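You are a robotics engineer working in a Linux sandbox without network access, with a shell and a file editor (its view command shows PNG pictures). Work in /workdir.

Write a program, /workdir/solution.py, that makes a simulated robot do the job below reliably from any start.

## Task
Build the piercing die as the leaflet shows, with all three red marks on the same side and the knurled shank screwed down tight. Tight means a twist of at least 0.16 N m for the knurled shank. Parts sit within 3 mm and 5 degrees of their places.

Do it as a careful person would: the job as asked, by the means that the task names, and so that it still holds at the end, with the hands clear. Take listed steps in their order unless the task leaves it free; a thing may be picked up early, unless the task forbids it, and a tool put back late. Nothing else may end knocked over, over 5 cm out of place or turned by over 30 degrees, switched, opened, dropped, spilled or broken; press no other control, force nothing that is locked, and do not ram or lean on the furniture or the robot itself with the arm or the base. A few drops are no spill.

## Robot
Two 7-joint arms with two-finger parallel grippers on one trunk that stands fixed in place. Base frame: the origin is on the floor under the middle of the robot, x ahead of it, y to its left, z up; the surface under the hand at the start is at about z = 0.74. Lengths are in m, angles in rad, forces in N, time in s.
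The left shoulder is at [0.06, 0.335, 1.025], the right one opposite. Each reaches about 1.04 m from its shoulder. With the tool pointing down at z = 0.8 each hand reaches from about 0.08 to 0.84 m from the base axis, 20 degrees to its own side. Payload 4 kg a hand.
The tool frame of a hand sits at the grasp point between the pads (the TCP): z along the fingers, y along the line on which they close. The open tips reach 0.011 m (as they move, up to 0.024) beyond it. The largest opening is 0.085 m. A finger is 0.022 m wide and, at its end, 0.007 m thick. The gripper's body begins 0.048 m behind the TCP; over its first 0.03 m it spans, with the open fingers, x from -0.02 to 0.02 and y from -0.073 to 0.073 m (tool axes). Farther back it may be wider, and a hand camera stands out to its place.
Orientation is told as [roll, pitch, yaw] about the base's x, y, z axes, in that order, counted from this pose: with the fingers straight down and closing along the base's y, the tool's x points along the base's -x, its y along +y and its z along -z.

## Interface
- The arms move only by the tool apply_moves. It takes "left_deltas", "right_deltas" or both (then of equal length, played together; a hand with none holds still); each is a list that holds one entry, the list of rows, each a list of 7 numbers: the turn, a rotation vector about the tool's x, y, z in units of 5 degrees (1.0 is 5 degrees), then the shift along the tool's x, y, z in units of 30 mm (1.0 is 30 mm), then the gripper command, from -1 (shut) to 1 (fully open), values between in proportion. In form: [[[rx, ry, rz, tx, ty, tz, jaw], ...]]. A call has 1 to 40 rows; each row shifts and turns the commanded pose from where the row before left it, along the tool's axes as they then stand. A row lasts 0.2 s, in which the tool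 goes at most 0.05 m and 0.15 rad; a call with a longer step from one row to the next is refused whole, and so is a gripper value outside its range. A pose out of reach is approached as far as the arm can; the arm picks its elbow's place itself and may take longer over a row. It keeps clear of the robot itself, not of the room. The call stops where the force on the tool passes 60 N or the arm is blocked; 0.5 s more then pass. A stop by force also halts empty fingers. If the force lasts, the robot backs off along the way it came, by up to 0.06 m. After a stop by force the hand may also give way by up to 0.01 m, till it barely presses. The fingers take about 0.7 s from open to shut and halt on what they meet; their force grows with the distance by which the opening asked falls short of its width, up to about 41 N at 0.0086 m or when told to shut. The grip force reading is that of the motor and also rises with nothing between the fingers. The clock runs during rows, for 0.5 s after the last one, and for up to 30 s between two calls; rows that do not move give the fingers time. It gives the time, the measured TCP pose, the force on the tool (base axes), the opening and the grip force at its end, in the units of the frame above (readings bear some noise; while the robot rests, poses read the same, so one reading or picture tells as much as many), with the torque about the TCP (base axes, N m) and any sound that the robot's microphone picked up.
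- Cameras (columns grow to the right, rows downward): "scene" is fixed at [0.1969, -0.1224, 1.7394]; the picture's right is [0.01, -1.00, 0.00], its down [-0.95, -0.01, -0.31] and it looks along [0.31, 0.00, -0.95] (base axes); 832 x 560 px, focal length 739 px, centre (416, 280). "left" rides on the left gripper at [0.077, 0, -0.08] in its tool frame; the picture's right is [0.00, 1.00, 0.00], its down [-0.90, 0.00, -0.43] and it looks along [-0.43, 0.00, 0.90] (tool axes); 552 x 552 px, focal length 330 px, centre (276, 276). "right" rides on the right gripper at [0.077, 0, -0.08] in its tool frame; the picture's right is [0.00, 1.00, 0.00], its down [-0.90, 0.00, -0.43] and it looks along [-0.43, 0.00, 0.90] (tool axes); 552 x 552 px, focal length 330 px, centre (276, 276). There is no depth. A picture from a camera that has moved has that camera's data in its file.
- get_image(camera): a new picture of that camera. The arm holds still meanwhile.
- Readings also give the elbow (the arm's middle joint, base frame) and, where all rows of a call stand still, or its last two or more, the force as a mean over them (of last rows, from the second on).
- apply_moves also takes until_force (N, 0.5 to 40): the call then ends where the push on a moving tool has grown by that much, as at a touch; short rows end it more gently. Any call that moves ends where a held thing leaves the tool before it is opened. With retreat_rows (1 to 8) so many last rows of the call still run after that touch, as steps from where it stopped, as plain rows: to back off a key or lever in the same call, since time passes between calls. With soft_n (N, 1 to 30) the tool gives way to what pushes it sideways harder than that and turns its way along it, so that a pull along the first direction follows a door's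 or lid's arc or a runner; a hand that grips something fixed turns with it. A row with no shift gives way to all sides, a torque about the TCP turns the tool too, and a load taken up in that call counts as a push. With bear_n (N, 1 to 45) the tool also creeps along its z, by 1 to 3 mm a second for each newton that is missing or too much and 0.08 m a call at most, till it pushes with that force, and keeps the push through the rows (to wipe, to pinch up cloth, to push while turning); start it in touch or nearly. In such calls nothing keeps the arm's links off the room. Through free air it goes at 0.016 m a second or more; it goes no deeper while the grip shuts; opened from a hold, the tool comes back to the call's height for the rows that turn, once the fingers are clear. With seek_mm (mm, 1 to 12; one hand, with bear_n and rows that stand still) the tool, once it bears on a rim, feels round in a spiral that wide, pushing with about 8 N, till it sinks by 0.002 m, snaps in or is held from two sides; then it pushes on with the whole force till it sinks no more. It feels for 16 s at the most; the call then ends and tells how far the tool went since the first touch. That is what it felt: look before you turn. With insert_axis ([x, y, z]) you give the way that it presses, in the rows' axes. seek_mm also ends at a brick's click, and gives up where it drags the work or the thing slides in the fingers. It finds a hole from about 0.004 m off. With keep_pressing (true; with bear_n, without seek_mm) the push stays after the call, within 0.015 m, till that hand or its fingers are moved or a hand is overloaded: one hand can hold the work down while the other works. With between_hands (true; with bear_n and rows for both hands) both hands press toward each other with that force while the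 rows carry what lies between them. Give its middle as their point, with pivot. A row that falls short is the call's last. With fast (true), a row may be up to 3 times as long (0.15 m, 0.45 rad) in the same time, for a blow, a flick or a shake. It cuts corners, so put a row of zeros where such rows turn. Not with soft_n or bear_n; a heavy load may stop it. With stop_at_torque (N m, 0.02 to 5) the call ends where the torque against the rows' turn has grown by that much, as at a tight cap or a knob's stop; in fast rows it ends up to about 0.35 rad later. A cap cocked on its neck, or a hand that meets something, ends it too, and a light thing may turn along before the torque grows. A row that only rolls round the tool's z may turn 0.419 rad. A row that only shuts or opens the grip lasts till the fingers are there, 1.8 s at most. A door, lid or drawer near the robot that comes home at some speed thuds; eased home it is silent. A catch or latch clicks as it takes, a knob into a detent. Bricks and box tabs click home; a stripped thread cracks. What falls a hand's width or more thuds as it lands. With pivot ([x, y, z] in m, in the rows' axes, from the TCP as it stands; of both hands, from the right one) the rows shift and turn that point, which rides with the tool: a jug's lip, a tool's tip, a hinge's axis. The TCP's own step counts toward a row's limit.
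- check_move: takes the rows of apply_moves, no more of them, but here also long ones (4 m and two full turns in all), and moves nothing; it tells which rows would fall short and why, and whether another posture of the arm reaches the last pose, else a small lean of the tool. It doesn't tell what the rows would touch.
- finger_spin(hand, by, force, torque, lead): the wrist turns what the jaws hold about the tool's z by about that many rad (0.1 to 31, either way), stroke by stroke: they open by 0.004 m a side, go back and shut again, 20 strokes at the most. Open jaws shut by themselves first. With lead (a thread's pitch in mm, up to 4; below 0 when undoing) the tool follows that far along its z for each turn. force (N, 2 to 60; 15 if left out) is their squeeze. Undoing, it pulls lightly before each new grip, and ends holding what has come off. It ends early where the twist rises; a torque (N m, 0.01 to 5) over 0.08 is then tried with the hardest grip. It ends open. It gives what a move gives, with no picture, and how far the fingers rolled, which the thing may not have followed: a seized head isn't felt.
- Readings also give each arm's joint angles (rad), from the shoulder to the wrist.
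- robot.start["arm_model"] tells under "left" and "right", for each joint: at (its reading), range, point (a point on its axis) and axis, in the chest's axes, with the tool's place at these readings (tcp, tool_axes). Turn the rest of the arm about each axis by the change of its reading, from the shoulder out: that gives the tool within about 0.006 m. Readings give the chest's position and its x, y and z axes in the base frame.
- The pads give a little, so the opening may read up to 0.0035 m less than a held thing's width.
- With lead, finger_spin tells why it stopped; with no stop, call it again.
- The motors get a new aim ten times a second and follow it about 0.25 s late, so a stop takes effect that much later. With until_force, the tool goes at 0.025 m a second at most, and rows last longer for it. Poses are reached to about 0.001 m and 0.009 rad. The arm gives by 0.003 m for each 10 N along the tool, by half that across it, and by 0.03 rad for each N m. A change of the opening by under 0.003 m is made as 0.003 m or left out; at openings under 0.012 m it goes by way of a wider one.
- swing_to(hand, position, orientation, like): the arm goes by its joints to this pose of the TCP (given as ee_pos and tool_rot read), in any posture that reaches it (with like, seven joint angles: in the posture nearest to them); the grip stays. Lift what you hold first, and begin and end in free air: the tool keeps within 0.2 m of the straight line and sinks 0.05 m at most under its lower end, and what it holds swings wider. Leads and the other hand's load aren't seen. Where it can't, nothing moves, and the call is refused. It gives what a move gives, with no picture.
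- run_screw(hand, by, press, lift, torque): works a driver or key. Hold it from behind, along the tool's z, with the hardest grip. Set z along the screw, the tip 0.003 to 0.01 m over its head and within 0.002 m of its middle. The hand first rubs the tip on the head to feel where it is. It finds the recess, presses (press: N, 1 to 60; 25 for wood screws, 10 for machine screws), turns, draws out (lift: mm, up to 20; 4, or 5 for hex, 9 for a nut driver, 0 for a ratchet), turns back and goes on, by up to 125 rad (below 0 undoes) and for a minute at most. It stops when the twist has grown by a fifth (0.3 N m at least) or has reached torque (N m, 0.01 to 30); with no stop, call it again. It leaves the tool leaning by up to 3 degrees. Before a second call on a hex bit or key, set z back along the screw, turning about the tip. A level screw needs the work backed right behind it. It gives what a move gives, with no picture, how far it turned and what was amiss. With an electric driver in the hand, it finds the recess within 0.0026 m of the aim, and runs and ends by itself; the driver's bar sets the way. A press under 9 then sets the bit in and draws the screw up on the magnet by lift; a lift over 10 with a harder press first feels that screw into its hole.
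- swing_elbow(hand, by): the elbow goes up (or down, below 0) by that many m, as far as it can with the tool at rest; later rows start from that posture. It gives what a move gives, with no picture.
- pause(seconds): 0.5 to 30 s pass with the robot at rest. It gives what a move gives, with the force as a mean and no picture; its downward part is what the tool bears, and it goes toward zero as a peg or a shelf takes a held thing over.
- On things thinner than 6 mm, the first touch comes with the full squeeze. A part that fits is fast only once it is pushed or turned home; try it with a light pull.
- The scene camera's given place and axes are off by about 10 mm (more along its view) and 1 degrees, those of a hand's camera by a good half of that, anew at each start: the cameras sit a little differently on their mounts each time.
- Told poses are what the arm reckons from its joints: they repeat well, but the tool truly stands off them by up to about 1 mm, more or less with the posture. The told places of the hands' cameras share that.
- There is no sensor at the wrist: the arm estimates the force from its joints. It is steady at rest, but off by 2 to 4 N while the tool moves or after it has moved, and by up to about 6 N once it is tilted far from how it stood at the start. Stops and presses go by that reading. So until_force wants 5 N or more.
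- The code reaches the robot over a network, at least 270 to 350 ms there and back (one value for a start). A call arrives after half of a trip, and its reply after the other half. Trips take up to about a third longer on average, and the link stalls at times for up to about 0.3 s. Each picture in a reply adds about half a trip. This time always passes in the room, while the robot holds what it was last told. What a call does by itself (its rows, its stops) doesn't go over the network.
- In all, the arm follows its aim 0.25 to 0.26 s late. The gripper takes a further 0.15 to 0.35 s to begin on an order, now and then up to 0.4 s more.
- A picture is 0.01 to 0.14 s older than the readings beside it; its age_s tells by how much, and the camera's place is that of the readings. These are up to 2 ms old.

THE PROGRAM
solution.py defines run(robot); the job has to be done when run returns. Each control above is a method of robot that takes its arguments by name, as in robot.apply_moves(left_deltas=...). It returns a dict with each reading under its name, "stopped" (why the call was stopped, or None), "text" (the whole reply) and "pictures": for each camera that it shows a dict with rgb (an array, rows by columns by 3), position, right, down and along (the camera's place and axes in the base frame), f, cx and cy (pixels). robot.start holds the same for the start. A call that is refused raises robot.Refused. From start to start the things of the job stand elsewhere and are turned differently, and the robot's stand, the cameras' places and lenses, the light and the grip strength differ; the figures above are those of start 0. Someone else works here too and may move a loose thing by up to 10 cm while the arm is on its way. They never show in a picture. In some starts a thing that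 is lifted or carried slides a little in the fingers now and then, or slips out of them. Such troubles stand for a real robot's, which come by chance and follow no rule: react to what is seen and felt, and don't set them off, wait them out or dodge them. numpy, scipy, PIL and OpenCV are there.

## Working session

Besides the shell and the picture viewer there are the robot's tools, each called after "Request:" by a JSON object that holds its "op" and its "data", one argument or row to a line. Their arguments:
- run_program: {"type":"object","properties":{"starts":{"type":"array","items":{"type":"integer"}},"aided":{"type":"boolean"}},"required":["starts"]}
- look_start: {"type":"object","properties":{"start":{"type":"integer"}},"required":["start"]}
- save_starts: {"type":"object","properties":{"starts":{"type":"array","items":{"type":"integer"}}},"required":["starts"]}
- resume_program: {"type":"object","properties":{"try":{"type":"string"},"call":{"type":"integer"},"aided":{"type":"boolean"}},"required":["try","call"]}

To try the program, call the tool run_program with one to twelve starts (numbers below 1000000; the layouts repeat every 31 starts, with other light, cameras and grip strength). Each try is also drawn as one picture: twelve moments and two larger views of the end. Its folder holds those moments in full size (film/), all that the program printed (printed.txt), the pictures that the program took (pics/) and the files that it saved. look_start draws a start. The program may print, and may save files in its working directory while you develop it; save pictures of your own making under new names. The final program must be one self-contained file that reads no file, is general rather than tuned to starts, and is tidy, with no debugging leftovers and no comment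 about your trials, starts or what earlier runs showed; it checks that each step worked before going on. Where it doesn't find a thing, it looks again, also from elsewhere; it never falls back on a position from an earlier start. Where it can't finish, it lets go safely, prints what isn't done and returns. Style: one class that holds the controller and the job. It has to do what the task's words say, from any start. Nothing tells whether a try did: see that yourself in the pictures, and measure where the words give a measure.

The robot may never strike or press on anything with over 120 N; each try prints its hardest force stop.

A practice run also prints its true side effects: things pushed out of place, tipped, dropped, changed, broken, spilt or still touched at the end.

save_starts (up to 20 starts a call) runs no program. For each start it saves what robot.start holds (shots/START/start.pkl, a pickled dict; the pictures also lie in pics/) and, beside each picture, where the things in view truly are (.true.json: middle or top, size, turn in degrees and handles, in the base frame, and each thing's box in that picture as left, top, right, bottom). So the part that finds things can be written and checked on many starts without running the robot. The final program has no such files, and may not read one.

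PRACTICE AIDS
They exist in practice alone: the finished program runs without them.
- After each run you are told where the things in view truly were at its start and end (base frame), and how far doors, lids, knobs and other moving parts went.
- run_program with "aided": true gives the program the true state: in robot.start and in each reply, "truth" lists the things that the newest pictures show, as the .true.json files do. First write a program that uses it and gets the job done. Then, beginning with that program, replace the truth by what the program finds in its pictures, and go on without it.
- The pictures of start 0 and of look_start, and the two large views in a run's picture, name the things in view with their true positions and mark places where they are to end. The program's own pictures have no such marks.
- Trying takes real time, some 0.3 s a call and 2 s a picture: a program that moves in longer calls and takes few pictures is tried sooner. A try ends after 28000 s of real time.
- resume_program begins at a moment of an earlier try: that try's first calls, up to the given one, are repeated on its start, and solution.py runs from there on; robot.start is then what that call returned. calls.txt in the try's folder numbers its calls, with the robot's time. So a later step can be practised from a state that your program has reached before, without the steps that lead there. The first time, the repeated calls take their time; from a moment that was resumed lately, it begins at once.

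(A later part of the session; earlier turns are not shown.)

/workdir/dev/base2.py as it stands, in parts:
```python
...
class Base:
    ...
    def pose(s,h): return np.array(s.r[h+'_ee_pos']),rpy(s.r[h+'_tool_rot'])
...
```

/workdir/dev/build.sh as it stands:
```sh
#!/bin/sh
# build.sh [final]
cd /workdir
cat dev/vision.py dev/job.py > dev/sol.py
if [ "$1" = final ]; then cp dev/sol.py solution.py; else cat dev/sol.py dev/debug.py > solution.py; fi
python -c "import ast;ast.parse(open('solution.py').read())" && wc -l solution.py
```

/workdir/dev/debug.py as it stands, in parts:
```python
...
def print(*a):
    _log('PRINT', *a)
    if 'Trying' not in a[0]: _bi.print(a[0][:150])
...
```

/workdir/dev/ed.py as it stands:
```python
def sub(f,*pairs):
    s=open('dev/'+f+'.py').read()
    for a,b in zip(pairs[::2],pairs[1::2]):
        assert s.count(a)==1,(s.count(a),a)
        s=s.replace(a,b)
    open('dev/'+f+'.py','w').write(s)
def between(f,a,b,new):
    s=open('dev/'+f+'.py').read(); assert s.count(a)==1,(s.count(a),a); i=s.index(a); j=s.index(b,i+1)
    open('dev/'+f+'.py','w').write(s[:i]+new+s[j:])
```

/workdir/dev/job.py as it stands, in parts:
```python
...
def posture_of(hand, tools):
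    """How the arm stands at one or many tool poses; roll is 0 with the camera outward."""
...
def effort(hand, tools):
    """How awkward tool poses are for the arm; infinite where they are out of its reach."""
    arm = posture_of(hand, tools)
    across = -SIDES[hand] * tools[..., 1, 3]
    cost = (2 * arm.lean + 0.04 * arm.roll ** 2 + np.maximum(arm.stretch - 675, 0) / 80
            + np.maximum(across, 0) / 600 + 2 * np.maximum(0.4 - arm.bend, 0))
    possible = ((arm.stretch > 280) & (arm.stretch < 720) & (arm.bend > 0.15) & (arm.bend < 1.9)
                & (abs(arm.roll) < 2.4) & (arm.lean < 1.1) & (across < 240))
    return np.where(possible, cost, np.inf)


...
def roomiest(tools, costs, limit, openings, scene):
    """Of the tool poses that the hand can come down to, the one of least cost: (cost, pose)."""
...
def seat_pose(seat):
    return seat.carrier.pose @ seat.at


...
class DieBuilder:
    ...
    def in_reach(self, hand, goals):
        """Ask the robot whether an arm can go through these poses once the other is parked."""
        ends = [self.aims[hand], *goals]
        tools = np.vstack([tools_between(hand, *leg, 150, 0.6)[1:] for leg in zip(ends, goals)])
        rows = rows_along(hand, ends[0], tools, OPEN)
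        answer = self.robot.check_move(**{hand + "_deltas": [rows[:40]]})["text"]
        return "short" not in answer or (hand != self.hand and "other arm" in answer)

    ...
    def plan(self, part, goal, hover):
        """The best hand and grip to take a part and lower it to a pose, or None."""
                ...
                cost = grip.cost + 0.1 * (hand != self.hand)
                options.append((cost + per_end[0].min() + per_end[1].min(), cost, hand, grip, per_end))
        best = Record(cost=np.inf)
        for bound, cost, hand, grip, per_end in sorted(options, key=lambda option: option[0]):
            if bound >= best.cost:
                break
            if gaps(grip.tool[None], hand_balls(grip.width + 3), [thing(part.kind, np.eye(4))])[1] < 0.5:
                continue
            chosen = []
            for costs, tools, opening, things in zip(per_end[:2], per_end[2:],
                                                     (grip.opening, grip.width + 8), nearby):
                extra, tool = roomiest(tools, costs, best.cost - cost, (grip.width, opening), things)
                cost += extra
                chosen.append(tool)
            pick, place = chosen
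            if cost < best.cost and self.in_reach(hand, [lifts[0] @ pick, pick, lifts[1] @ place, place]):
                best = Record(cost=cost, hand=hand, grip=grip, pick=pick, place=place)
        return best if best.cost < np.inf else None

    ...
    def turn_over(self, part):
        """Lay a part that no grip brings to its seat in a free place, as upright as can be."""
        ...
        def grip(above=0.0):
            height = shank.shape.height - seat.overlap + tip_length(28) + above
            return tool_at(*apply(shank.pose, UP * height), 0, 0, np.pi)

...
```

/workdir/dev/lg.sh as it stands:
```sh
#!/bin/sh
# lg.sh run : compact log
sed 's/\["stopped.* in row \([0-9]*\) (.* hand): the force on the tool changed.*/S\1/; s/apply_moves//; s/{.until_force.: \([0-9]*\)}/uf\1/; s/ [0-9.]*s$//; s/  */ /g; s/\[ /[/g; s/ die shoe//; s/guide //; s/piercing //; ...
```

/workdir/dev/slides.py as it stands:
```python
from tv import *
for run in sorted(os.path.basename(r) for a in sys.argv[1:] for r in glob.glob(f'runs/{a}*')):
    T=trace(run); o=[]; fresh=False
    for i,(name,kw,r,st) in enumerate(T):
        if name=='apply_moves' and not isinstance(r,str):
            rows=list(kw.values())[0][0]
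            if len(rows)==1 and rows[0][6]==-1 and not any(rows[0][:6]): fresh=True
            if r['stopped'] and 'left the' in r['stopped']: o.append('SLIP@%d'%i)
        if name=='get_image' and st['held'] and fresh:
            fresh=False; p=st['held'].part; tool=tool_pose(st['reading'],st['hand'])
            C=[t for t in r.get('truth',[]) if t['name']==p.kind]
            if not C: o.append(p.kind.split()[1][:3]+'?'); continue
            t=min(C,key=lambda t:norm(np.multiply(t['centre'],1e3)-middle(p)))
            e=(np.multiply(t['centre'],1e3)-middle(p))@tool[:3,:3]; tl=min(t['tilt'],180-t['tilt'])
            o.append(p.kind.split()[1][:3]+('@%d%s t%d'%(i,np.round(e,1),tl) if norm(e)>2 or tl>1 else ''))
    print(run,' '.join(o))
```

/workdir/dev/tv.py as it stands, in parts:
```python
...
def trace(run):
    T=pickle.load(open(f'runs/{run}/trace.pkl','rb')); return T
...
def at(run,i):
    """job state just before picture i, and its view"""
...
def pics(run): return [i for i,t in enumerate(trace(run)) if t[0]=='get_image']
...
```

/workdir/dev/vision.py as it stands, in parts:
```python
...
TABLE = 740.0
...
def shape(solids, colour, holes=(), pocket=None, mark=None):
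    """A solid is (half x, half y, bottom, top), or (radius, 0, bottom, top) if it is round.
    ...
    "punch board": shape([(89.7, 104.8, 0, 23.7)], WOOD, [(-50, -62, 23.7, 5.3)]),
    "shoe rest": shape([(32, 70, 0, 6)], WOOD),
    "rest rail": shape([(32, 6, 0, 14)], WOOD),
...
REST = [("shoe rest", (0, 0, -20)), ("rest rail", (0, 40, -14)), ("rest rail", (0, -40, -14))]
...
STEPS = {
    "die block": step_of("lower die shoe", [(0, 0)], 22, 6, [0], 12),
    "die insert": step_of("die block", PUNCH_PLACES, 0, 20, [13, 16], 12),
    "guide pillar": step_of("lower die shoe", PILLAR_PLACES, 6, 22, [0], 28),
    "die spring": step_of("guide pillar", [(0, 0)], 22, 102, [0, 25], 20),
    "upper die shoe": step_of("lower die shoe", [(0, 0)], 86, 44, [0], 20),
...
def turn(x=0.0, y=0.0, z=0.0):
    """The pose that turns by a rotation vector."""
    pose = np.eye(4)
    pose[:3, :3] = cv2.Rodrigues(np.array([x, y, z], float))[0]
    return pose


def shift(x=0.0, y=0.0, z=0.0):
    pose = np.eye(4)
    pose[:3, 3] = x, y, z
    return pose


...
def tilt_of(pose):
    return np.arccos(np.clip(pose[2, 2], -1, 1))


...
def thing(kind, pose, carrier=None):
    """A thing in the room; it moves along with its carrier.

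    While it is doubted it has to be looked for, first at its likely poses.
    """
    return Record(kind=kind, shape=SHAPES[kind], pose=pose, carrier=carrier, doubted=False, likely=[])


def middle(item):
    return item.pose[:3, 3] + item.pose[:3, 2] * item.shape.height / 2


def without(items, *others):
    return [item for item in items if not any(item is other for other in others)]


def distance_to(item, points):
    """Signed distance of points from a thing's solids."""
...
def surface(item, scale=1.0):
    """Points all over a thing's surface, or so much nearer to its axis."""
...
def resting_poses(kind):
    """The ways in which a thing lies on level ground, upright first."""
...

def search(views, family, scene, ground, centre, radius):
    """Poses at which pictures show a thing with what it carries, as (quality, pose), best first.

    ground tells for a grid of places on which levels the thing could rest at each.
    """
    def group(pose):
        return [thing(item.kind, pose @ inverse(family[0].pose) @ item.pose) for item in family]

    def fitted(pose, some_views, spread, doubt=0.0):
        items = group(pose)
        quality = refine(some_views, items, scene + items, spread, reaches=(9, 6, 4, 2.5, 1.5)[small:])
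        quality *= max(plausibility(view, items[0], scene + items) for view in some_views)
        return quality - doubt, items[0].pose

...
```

```bash
cd /workdir && cat > dev/e.py <<'E'
from ed import *
sub('vision','''        return quality - doubt, items[0].pose''','''        if len(some_views) > 1 and not is_borne(items[0], scene):
            doubt += 0.15
        return quality - doubt, items[0].pose''',
'''def search(views''','''def is_borne(item, scene):
    """Whether a thing touches the table or another thing, as it must."""
    points = surface(item)
    height = points[:, 2].min() - TABLE
    return height > -4 and min([height] + [distance_to(other, points).min() for other in scene]) < 4


def search(views''')
between('job','''            chosen = []
''','''        return best if''','''            pick_costs, place_costs, picks, places = per_end
            extra, pick = roomiest(picks, pick_costs, best.cost - cost - place_costs.min(),
                                   (grip.width, grip.opening), nearby[0])
            if pick is None:
                continue
            more, place = roomiest(places, place_costs, best.cost - cost - extra,
                                   (grip.width, grip.width + 8), nearby[1])
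            if place is not None and self.in_reach(hand, [lifts[0] @ pick, pick, lifts[1] @ place, place]):
                best = Record(cost=cost + extra + more, hand=hand, grip=grip, pick=pick, place=place)
''')
E
python dev/e.py && dev/build.sh && cat > dev/t9.py <<'E'
from tv import *
# random drops: can the planner get the part to its seat?
run=sys.argv[1].replace('_','_start'); N=int(sys.argv[2]); T=trace(run); P=pics(run)
k=next((n for n,i in enumerate(P) if T[i][3]['held']),len(P))-1
j,v=at(run,P[k]); j.bad_picks=[]; j.built=[j.base]; rng=np.random.default_rng(0)
up=j.scene[2]
if not any(t.kind=='shoe rest' for t in j.scene): j.scene+=[thing(kind,up.pose@shift(*a)) for kind,a in REST]
fm=lambda r:'%s%.1f/%.1f l%.0f/%.0f'%(r.hand[0],r.cost,r.grip.cost,*[np.degrees(posture_of(r.hand,t).lean) for t in (r.pick,r.place)])
def take(part,plan): o.append('lay '+fm(plan)); part.pose=plan.place@inverse(plan.pick)@part.pose; o.append('t%.0f'%np.degrees(tilt_of(part.pose)))
j.take=take; j.set_down=lambda t:None
for kind,step in STEPS.items():
    seats=[Record(carrier=c,at=shift(x,y,step.foot),**vars(step)) for c in j.built if c.kind==step.on for x,y in step.places]
    for n,(part,seat) in enumerate(zip([t for t in j.scene if t.kind==kind],seats)):
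        if n==0 and part.shape.round and (len(sys.argv)<4 or sys.argv[3] in kind):
          home=middle(part); t0=time.time(); O=[]
          for trial in range(N):
            while 1:
                xy=home+(middle(j.base)-home)*rng.random()+rng.normal(0,30,3); R=resting_poses(kind)[1:]
                part.pose=shift(*xy[:2],TABLE+rng.choice([0,20,24,28]))@turn(z=rng.uniform(0,6.3))@R[rng.integers(len(R))]
                S=surface(part); low=np.r_[xy[:2],S[:,2].min()-2]; oth=without(j.scene,part)
                if min(distance_to(t,S).min() for t in oth)>-.1 and (low[2]<TABLE or min(distance_to(t,[low])[0] for t in oth)<0): break
            o=['t%.0f z%.0f'%(np.degrees(tilt_of(part.pose)),low[2]-738)]
            for _ in range(4):
                for drop in step.drops:
                    r=j.plan(part,shift(z=drop)@seat_pose(seat),seat.depth+12-drop)
                    if r: break
                if r: o.append('OK d%d '%drop+fm(r)); break
                try: j.turn_over(part)
                except Setback: o.append('STUCK'); break
            O.append(' '.join(o))
          print(kind,'%.0fs'%(time.time()-t0),' | '.join(O),flush=True)
        part.pose=seat_pose(seat); part.carrier=seat.carrier; j.built.append(part)
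E
timeout 550 python dev/t9.py 008_5 6
```

```text
1484 solution.py
die insert 18s t90 z28 OK d13 r4.6/0.8 l33/60 | t90 z28 OK d16 r5.1/0.8 l60/30 | t90 z28 OK d16 r5.0/0.8 l60/30 | t90 z0 lay r4.9/0.8 l30/60 t180 OK d13 r0.3/0.0 l0/0 | t90 z0 STUCK | t90 z28 lay r5.1/1.0 l40/50 t180 OK d13 r0.3/0.0 l0/0
guide pillar 13s t90 z28 OK d0 r3.2/0.0 l40/50 | t90 z20 lay l1.4/1.0 l0/0 t90 OK d0 r4.6/1.0 l60/30 | t90 z20 OK d0 l4.1/0.1 l33/60 | t90 z28 OK d0 r4.7/0.8 l33/60 | t90 z28 OK d0 r4.5/1.0 l60/30 | t90 z28 OK d0 l4.4/0.6 l30/60
die spring 10s t90 z20 OK d0 r4.0/0.4 l30/60 | t90 z20 OK d0 l4.0/0.1 l30/60 | t90 z20 lay r3.8/1.6 l31/10 t90 OK d0 r3.4/0.1 l30/60 | t90 z20 OK d0 l3.7/0.1 l30/60 | t90 z20 OK d0 r3.6/0.2 l33/60 | t90 z28 OK d0 r4.2/0.3 l30/60
guide bush 7s t180 z20 lay l5.4/1.0 l60/47 t73 OK d5 r3.1/0.3 l13/60 | t180 z20 lay l5.4/1.0 l60/47 t73 OK d5 r3.2/0.3 l13/60 | t180 z20 lay l5.4/1.0 l60/47 t73 OK d5 r3.2/0.3 l13/60 | t180 z0 lay l5.5/1.0 l60/47 t73 OK d5 r3.2/0.3 l33/40 | t180 z0 lay l5.4/1.0 l60/47 t73 OK d5 r3.2/0.3 l13/60 | t73 z0 OK d5 r3.1/0.1 l58/15
piercing punch 8s t86 z24 lay r1.1/0.5 l4/4 t86 OK d6 r4.9/1.3 l46/40 | t86 z0 STUCK | t86 z0 STUCK | t86 z24 OK d20 r3.8/0.4 l26/60 | t86 z24 OK d20 r4.7/1.3 l26/60 | t86 z24 OK d6 r3.8/0.5 l26/60
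knurled shank 8s t109 z0 OK d0 r4.7/0.5 l51/60 | t42 z0 OK d0 r1.5/0.0 l2/40 | t180 z0 STUCK | t42 z0 OK d0 r1.5/0.0 l42/0 | t109 z28 STUCK | t109 z0 OK d0 r4.2/0.2 l59/50
```

```bash
cd /workdir && cat > dev/e.py <<'E'
from ed import *
sub('job','cost = (2 * arm.lean + 0.04 * arm.roll ** 2 + np.maximum(arm.stretch - 675, 0) / 80','cost = (arm.lean * (1.7 + arm.lean) + 0.04 * arm.roll ** 2 + np.maximum(arm.stretch - 675, 0) / 80')
E
python dev/e.py && dev/build.sh
```

```text
1484 solution.py
```

Request:
{"op": "run_program", "data": {
  "starts": [0,1,6,17,23,25],
  "aided": true
}}

```text
start 0: the program ran to its end; ended at 808 s after 271 calls; force stops 0; side effects: none; picture: runs/009_start0/film.png
truly, at the start (base frame, m): guide pillar middle [0.497, 0.197, 0.806], turned -100.0 degrees; die spring middle [0.473, 0.067, 0.789], turned -100.0 degrees; guide bush middle [0.43, 0.209, 0.774], turned -100.0 degrees; guide pillar middle [0.486, 0.138, 0.806], turned -100.0 degrees; die spring middle [0.406, 0.079, 0.789], turned -100.0 degrees; guide bush middle [0.418, 0.142, 0.774], turned -100.0 degrees; die block middle [0.461, -0.261, 0.774], turned -97.0 degrees; die insert middle [0.528, -0.255, 0.774], turned -97.0 degrees; piercing punch middle [0.576, -0.26, 0.77], turned -97.0 degrees; die insert middle [0.522, -0.302, 0.774], turned -97.0 degrees; piercing punch middle [0.57, -0.308, 0.77], turned -97.0 degrees; die insert middle [0.516, -0.35, 0.774], turned -97.0 degrees; piercing punch middle [0.564, -0.356, 0.77], turned -97.0 degrees; upper die shoe middle [0.666, -0.05, 0.77], turned -113.0 degrees; knurled shank middle [0.511, -0.51, 0.769], turned 22.0 degrees; pillar board middle [0.451, 0.134, 0.75], turned -100.0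 degrees
truly, at the end (base frame, m): guide pillar middle [0.53, -0.166, 0.808], turned -122.0 degrees; die spring middle [0.53, -0.034, 0.797], turned -105.0 degrees; guide bush middle [0.53, -0.166, 0.842], turned -150.0 degrees; guide pillar middle [0.53, -0.034, 0.808], turned -121.0 degrees; die spring middle [0.53, -0.167, 0.797], turned -135.0 degrees; guide bush middle [0.53, -0.034, 0.842], turned -120.0 degrees; die block middle [0.53, -0.1, 0.772], turned -90.0 degrees; die insert middle [0.513, -0.1, 0.772], turned -106.0 degrees; upper die shoe middle [0.53, -0.1, 0.836], turned -90.0 degrees; knurled shank middle [0.53, -0.1, 0.867], turned 57.0 degrees; punch board middle [0.503, -0.322, 0.752], turned -97.0 degrees; pillar board middle [0.451, 0.134, 0.75], turned -100.0 degrees
The die is built and the shank is tight.

start 1: the program ran to its end; ended at 906 s after 303 calls; force stops 0; side effects: none; picture: runs/009_start1/film.png
truly, at the start (base frame, m): guide pillar middle [0.536, 0.444, 0.806], turned -69.0 degrees; die spring middle [0.583, 0.321, 0.789], turned -69.0 degrees; guide bush middle [0.473, 0.42, 0.774], turned -69.0 degrees; guide pillar middle [0.557, 0.388, 0.806], turned -69.0 degrees; die spring middle [0.519, 0.297, 0.789], turned -69.0 degrees; guide bush middle [0.496, 0.357, 0.774], turned -69.0 degrees; die block middle [0.533, -0.08, 0.774], turned -87.0 degrees; die insert middle [0.598, -0.061, 0.774], turned -87.0 degrees; piercing punch middle [0.646, -0.058, 0.77], turned -87.0 degrees; die insert middle [0.601, -0.109, 0.774], turned -87.0 degrees; piercing punch middle [0.648, -0.106, 0.77], turned -87.0 degrees; die insert middle [0.603, -0.157, 0.774], turned -87.0 degrees; piercing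 punch middle [0.651, -0.154, 0.77], turned -87.0 degrees; upper die shoe middle [0.72, 0.183, 0.77], turned -88.0 degrees; knurled shank middle [0.442, -0.25, 0.762], turned 124.0 degrees; pillar board middle [0.529, 0.367, 0.75], turned -69.0 degrees
truly, at the end (base frame, m): guide pillar middle [0.58, 0.034, 0.808], turned -121.0 degrees; die spring middle [0.581, 0.166, 0.797], turned -89.0 degrees; guide bush middle [0.581, 0.034, 0.842], turned -104.0 degrees; guide pillar middle [0.58, 0.166, 0.808], turned -90.0 degrees; die spring middle [0.58, 0.034, 0.797], turned -90.0 degrees; guide bush middle [0.58, 0.166, 0.842], turned -90.0 degrees; die block middle [0.58, 0.1, 0.772], turned -90.0 degrees; upper die shoe middle [0.58, 0.1, 0.836], turned -89.0 degrees; knurled shank middle [0.58, 0.1, 0.867], turned -63.0 degrees; pillar board middle [0.529, 0.367, 0.75], turned -69.0 degrees
The die is built and the shank is tight.

start 6: the program ran to its end; ended at 725 s after 254 calls; force stops 0; side effects: none; picture: runs/009_start6/film.png
truly, at the start (base frame, m): guide pillar middle [0.666, 0.406, 0.806], turned -88.0 degrees; die spring middle [0.672, 0.274, 0.789], turned -88.0 degrees; guide bush middle [0.599, 0.403, 0.774], turned -88.0 degrees; guide pillar middle [0.669, 0.346, 0.806], turned -88.0 degrees; die spring middle [0.604, 0.271, 0.789], turned -88.0 degrees; guide bush middle [0.601, 0.335, 0.774], turned -88.0 degrees; die block middle [0.645, -0.073, 0.774], turned -96.0 degrees; die insert middle [0.712, -0.065, 0.774], turned -96.0 degrees; piercing punch middle [0.76, -0.07, 0.77], turned -96.0 degrees; die insert middle [0.707, -0.113, 0.774], turned -96.0 degrees; piercing punch middle [0.755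, -0.118, 0.77], turned -96.0 degrees; die insert middle [0.702, -0.161, 0.774], turned -96.0 degrees; piercing punch middle [0.75, -0.166, 0.77], turned -96.0 degrees; upper die shoe middle [0.838, 0.12, 0.77], turned -98.0 degrees; knurled shank middle [0.857, -0.021, 0.769], turned -104.0 degrees; punch board middle [0.689, -0.133, 0.752], turned -96.0 degrees
truly, at the end (base frame, m): guide pillar middle [0.68, 0.034, 0.808], turned -120.0 degrees; die spring middle [0.68, 0.166, 0.797], turned -89.0 degrees; guide bush middle [0.68, 0.034, 0.842], turned -119.0 degrees; guide pillar middle [0.68, 0.166, 0.808], turned -104.0 degrees; die spring middle [0.68, 0.033, 0.797], turned -106.0 degrees; guide bush middle [0.679, 0.166, 0.842], turned -98.0 degrees; die block middle [0.68, 0.1, 0.772], turned -90.0 degrees; upper die shoe middle [0.68, 0.1, 0.836], turned -89.0 degrees; knurled shank middle [0.68, 0.1, 0.867], turned -73.0 degrees; pillar board middle [0.635, 0.334, 0.75], turned -88.0 degrees
The die is built and the shank is tight.

start 17: the program ran to its end; ended at 650 s after 232 calls; force stops 0; side effects: none; picture: runs/009_start17/film.png
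truly, at the start (base frame, m): guide pillar middle [0.674, 0.328, 0.806], turned -69.0 degrees; die spring middle [0.721, 0.204, 0.789], turned -69.0 degrees; guide bush middle [0.61, 0.303, 0.774], turned -69.0 degrees; guide pillar middle [0.695, 0.272, 0.806], turned -69.0 degrees; die spring middle [0.657, 0.18, 0.789], turned -69.0 degrees; guide bush middle [0.634, 0.24, 0.774], turned -69.0 degrees; die block middle [0.664, -0.168, 0.774], turned -89.0 degrees; die insert middle [0.73, -0.152, 0.774], turned -89.0 degrees; piercing punch middle [0.778, -0.151, 0.77], turned -89.0 degrees; die insert middle [0.731, -0.2, 0.774], turned -89.0 degrees; piercing punch middle [0.779, -0.199, 0.77], turned -89.0 degrees; die insert middle [0.732, -0.248, 0.774], turned -89.0 degrees; piercing punch middle [0.78, -0.247, 0.77], turned -89.0 degrees; upper die shoe middle [0.797, 0.014, 0.77], turned -88.0 degrees; knurled shank middle [0.563, -0.282, 0.769], turned -142.0 degrees; punch board middle [0.715, -0.222, 0.752], turned -89.0 degrees
truly, at the end (base frame, m): guide pillar middle [0.66, -0.055, 0.808], turned -107.0 degrees; die spring middle [0.663, 0.076, 0.797], turned -90.0 degrees; guide bush middle [0.61, 0.303, 0.774], turned -69.0 degrees; guide pillar middle [0.662, 0.077, 0.808], turned -75.0 degrees; die spring middle [0.661, -0.055, 0.797], turned 116.0 degrees; guide bush middle [0.634, 0.24, 0.774], turned -69.0 degrees; die block middle [0.661, 0.011, 0.772], turned -91.0 degrees; die insert middle [0.669, -0.004, 0.772], turned -76.0 degrees; piercing punch middle [0.778, -0.151, 0.77], turned -89.0 degrees; die insert middle [0.644, 0.011, 0.772], turned -106.0 degrees; piercing punch middle [0.779, -0.199, 0.77], turned -89.0 degrees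; die insert middle [0.67, 0.026, 0.772], turned -31.0 degrees; piercing punch middle [0.78, -0.247, 0.77], turned -89.0 degrees; upper die shoe middle [0.73, 0.014, 0.766], turned -91.0 degrees; knurled shank middle [0.563, -0.282, 0.769], turned -142.0 degrees; pillar board middle [0.667, 0.25, 0.75], turned -69.0 degrees
Giving up: the upper die shoe could not be fitted. Not fitted: upper die shoe, knurled shank, guide bush, guide bush, piercing punch, piercing punch,

start 23: the program ran to its end; ended at 749 s after 288 calls; force stops 0; side effects: none; picture: runs/009_start23/film.png
truly, at the start (base frame, m): guide pillar middle [0.498, 0.408, 0.806], turned -60.0 degrees; die spring middle [0.563, 0.293, 0.789], turned -60.0 degrees; guide bush middle [0.439, 0.374, 0.774], turned -60.0 degrees; guide pillar middle [0.527, 0.355, 0.806], turned -60.0 degrees; die spring middle [0.504, 0.259, 0.789], turned -60.0 degrees; guide bush middle [0.472, 0.315, 0.774], turned -60.0 degrees; die block middle [0.573, -0.084, 0.774], turned -118.0 degrees; die insert middle [0.638, -0.102, 0.774], turned -118.0 degrees; piercing punch middle [0.681, -0.124, 0.77], turned -118.0 degrees; die insert middle [0.616, -0.144, 0.774], turned -118.0 degrees; piercing punch middle [0.658, -0.167, 0.77], turned -118.0 degrees; die insert middle [0.593, -0.186, 0.774], turned -118.0 degrees; piercing punch middle [0.635, -0.209, 0.77], turned -118.0 degrees; upper die shoe middle [0.686, 0.14, 0.77], turned -95.0 degrees; knurled shank middle [0.483, -0.121, 0.764], turned 50.0 degrees; pillar board middle [0.503, 0.33, 0.75], turned -60.0 degrees
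truly, at the end (base frame, m): guide pillar middle [0.53, 0.034, 0.808], turned -4.0 degrees; die spring middle [0.531, 0.166, 0.797], turned -75.0 degrees; guide bush middle [0.53, 0.034, 0.842], turned -89.0 degrees; guide pillar middle [0.53, 0.166, 0.808], turned -77.0 degrees; die spring middle [0.53, 0.033, 0.797], turned -100.0 degrees; guide bush middle [0.53, 0.166, 0.842], turned -73.0 degrees; die block middle [0.53, 0.1, 0.772], turned -90.0 degrees; upper die shoe middle [0.53, 0.1, 0.836], turned -90.0 degrees; knurled shank middle [0.53, 0.1, 0.867], turned -64.0 degrees; pillar board middle [0.503, 0.33, 0.75], turned -60.0 degrees; punch board middle [0.591, -0.156, 0.752], turned -118.0 degrees
The die is built and the shank is tight.

start 25: the program ran to its end; ended at 860 s after 289 calls; force stops 0; side effects: none; picture: runs/009_start25/film.png
truly, at the start (base frame, m): guide pillar middle [0.76, 0.229, 0.806], turned -116.0 degrees; die spring middle [0.702, 0.111, 0.789], turned -116.0 degrees; guide bush middle [0.699, 0.26, 0.774], turned -116.0 degrees; guide pillar middle [0.734, 0.176, 0.806], turned -116.0 degrees; die spring middle [0.641, 0.141, 0.789], turned -116.0 degrees; guide bush middle [0.669, 0.199, 0.774], turned -116.0 degrees; die block middle [0.672, -0.264, 0.774], turned -92.0 degrees; die insert middle [0.739, -0.251, 0.774], turned -92.0 degrees; piercing punch middle [0.787, -0.253, 0.77], turned -92.0 degrees; die insert middle [0.737, -0.299, 0.774], turned -92.0 degrees; piercing punch middle [0.785, -0.301, 0.77], turned -92.0 degrees; die insert middle [0.736, -0.347, 0.774], turned -92.0 degrees; piercing punch middle [0.783, -0.349, 0.77], turned -92.0 degrees; upper die shoe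 middle [0.851, -0.028, 0.77], turned -87.0 degrees; knurled shank middle [0.479, -0.25, 0.769], turned 125.0 degrees; punch board middle [0.72, -0.32, 0.752], turned -92.0 degrees
truly, at the end (base frame, m): guide pillar middle [0.678, -0.117, 0.808], turned -135.0 degrees; die spring middle [0.678, 0.015, 0.797], turned -120.0 degrees; guide bush middle [0.679, -0.117, 0.842], turned -134.0 degrees; guide pillar middle [0.678, 0.015, 0.808], turned -134.0 degrees; die spring middle [0.678, -0.117, 0.797], turned -135.0 degrees; guide bush middle [0.678, 0.015, 0.842], turned -134.0 degrees; die block middle [0.678, -0.051, 0.772], turned -90.0 degrees; piercing punch middle [0.687, -0.066, 0.83], turned -38.0 degrees; die insert middle [0.661, -0.052, 0.772], turned -91.0 degrees; piercing punch middle [0.661, -0.051, 0.83], turned -89.0 degrees; upper die shoe middle [0.678, -0.051, 0.836], turned -89.0 degrees; knurled shank middle [0.678, -0.051, 0.867], turned 144.0 degrees; punch board middle [0.72, -0.32, 0.752], turned -92.0 degrees
The die is built and the shank is tight.
```

```bash
cd /workdir; for r in 0 1 6 17 23 25; do echo "-- $r: $(grep -c uf20 <(dev/lg.sh 009_start$r)) firm, $(grep -c uf25 <(dev/lg.sh 009_start$r)) press, $(tail -1 runs/009_start$r/log.txt)"; grep -n "PRINT Try" runs/009_start$r/log.txt | cut -c1-90 | head -6; done; python dev/slides.py 009
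```

```text
-- 0: 0 firm, 0 press, END t 807.8 cpu 123
-- 1: 0 firm, 0 press, END t 905.6 cpu 163
-- 6: 0 firm, 0 press, END t 725.0 cpu 56
-- 17: 0 firm, 0 press, END t 650.0 cpu 100
131:PRINT Trying again: the die spring slipped out of the fingers.
152:PRINT Trying again: the die is not where it was.
180:PRINT Trying again: the upper die shoe slipped out of the fingers.
188:PRINT Trying again: the fingers have no room at the upper die shoe.
196:PRINT Trying again: the fingers have no room at the upper die shoe.
204:PRINT Trying again: the fingers have no room at the upper die shoe.
-- 23: 3 firm, 0 press, END t 749.3 cpu 84
106:PRINT Trying again: the guide pillar slipped out of the fingers.
271:PRINT Trying again: the knurled shank is not in its thread.
-- 25: 0 firm, 0 press, END t 859.7 cpu 70
82:PRINT Trying again: the die insert slipped out of the fingers.
159:PRINT Trying again: the upper die shoe slipped out of the fingers.
211:PRINT Trying again: the piercing punch slipped out of the fingers.
009_start0 blo ins ins ins pil pil spr spr die bus bus pun pun pun sha
009_start1 blo@71[1.6 1.3 0. ] t0 ins ins ins pil pil spr spr die bus bus pun pun pun sha
009_start17 blo ins ins ins pil pil spr SLIP@134 spr spr SLIP@187
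009_start23 blo ins ins ins pil SLIP@107 pil@123[ 2.9  0.6 -0.5] t3 spr spr die bus bus pun pun pun sha
009_start25 blo@48[-0.1  0.1  4.4] t0 ins@61[-0.5  0.2  2.1] t0 ins SLIP@84 ins pil pil spr spr SLIP@162 die bus bus SLIP@215 pun pun pun sha
009_start6 blo ins ins ins pil pil spr spr die bus bus pun pun pun sha
```

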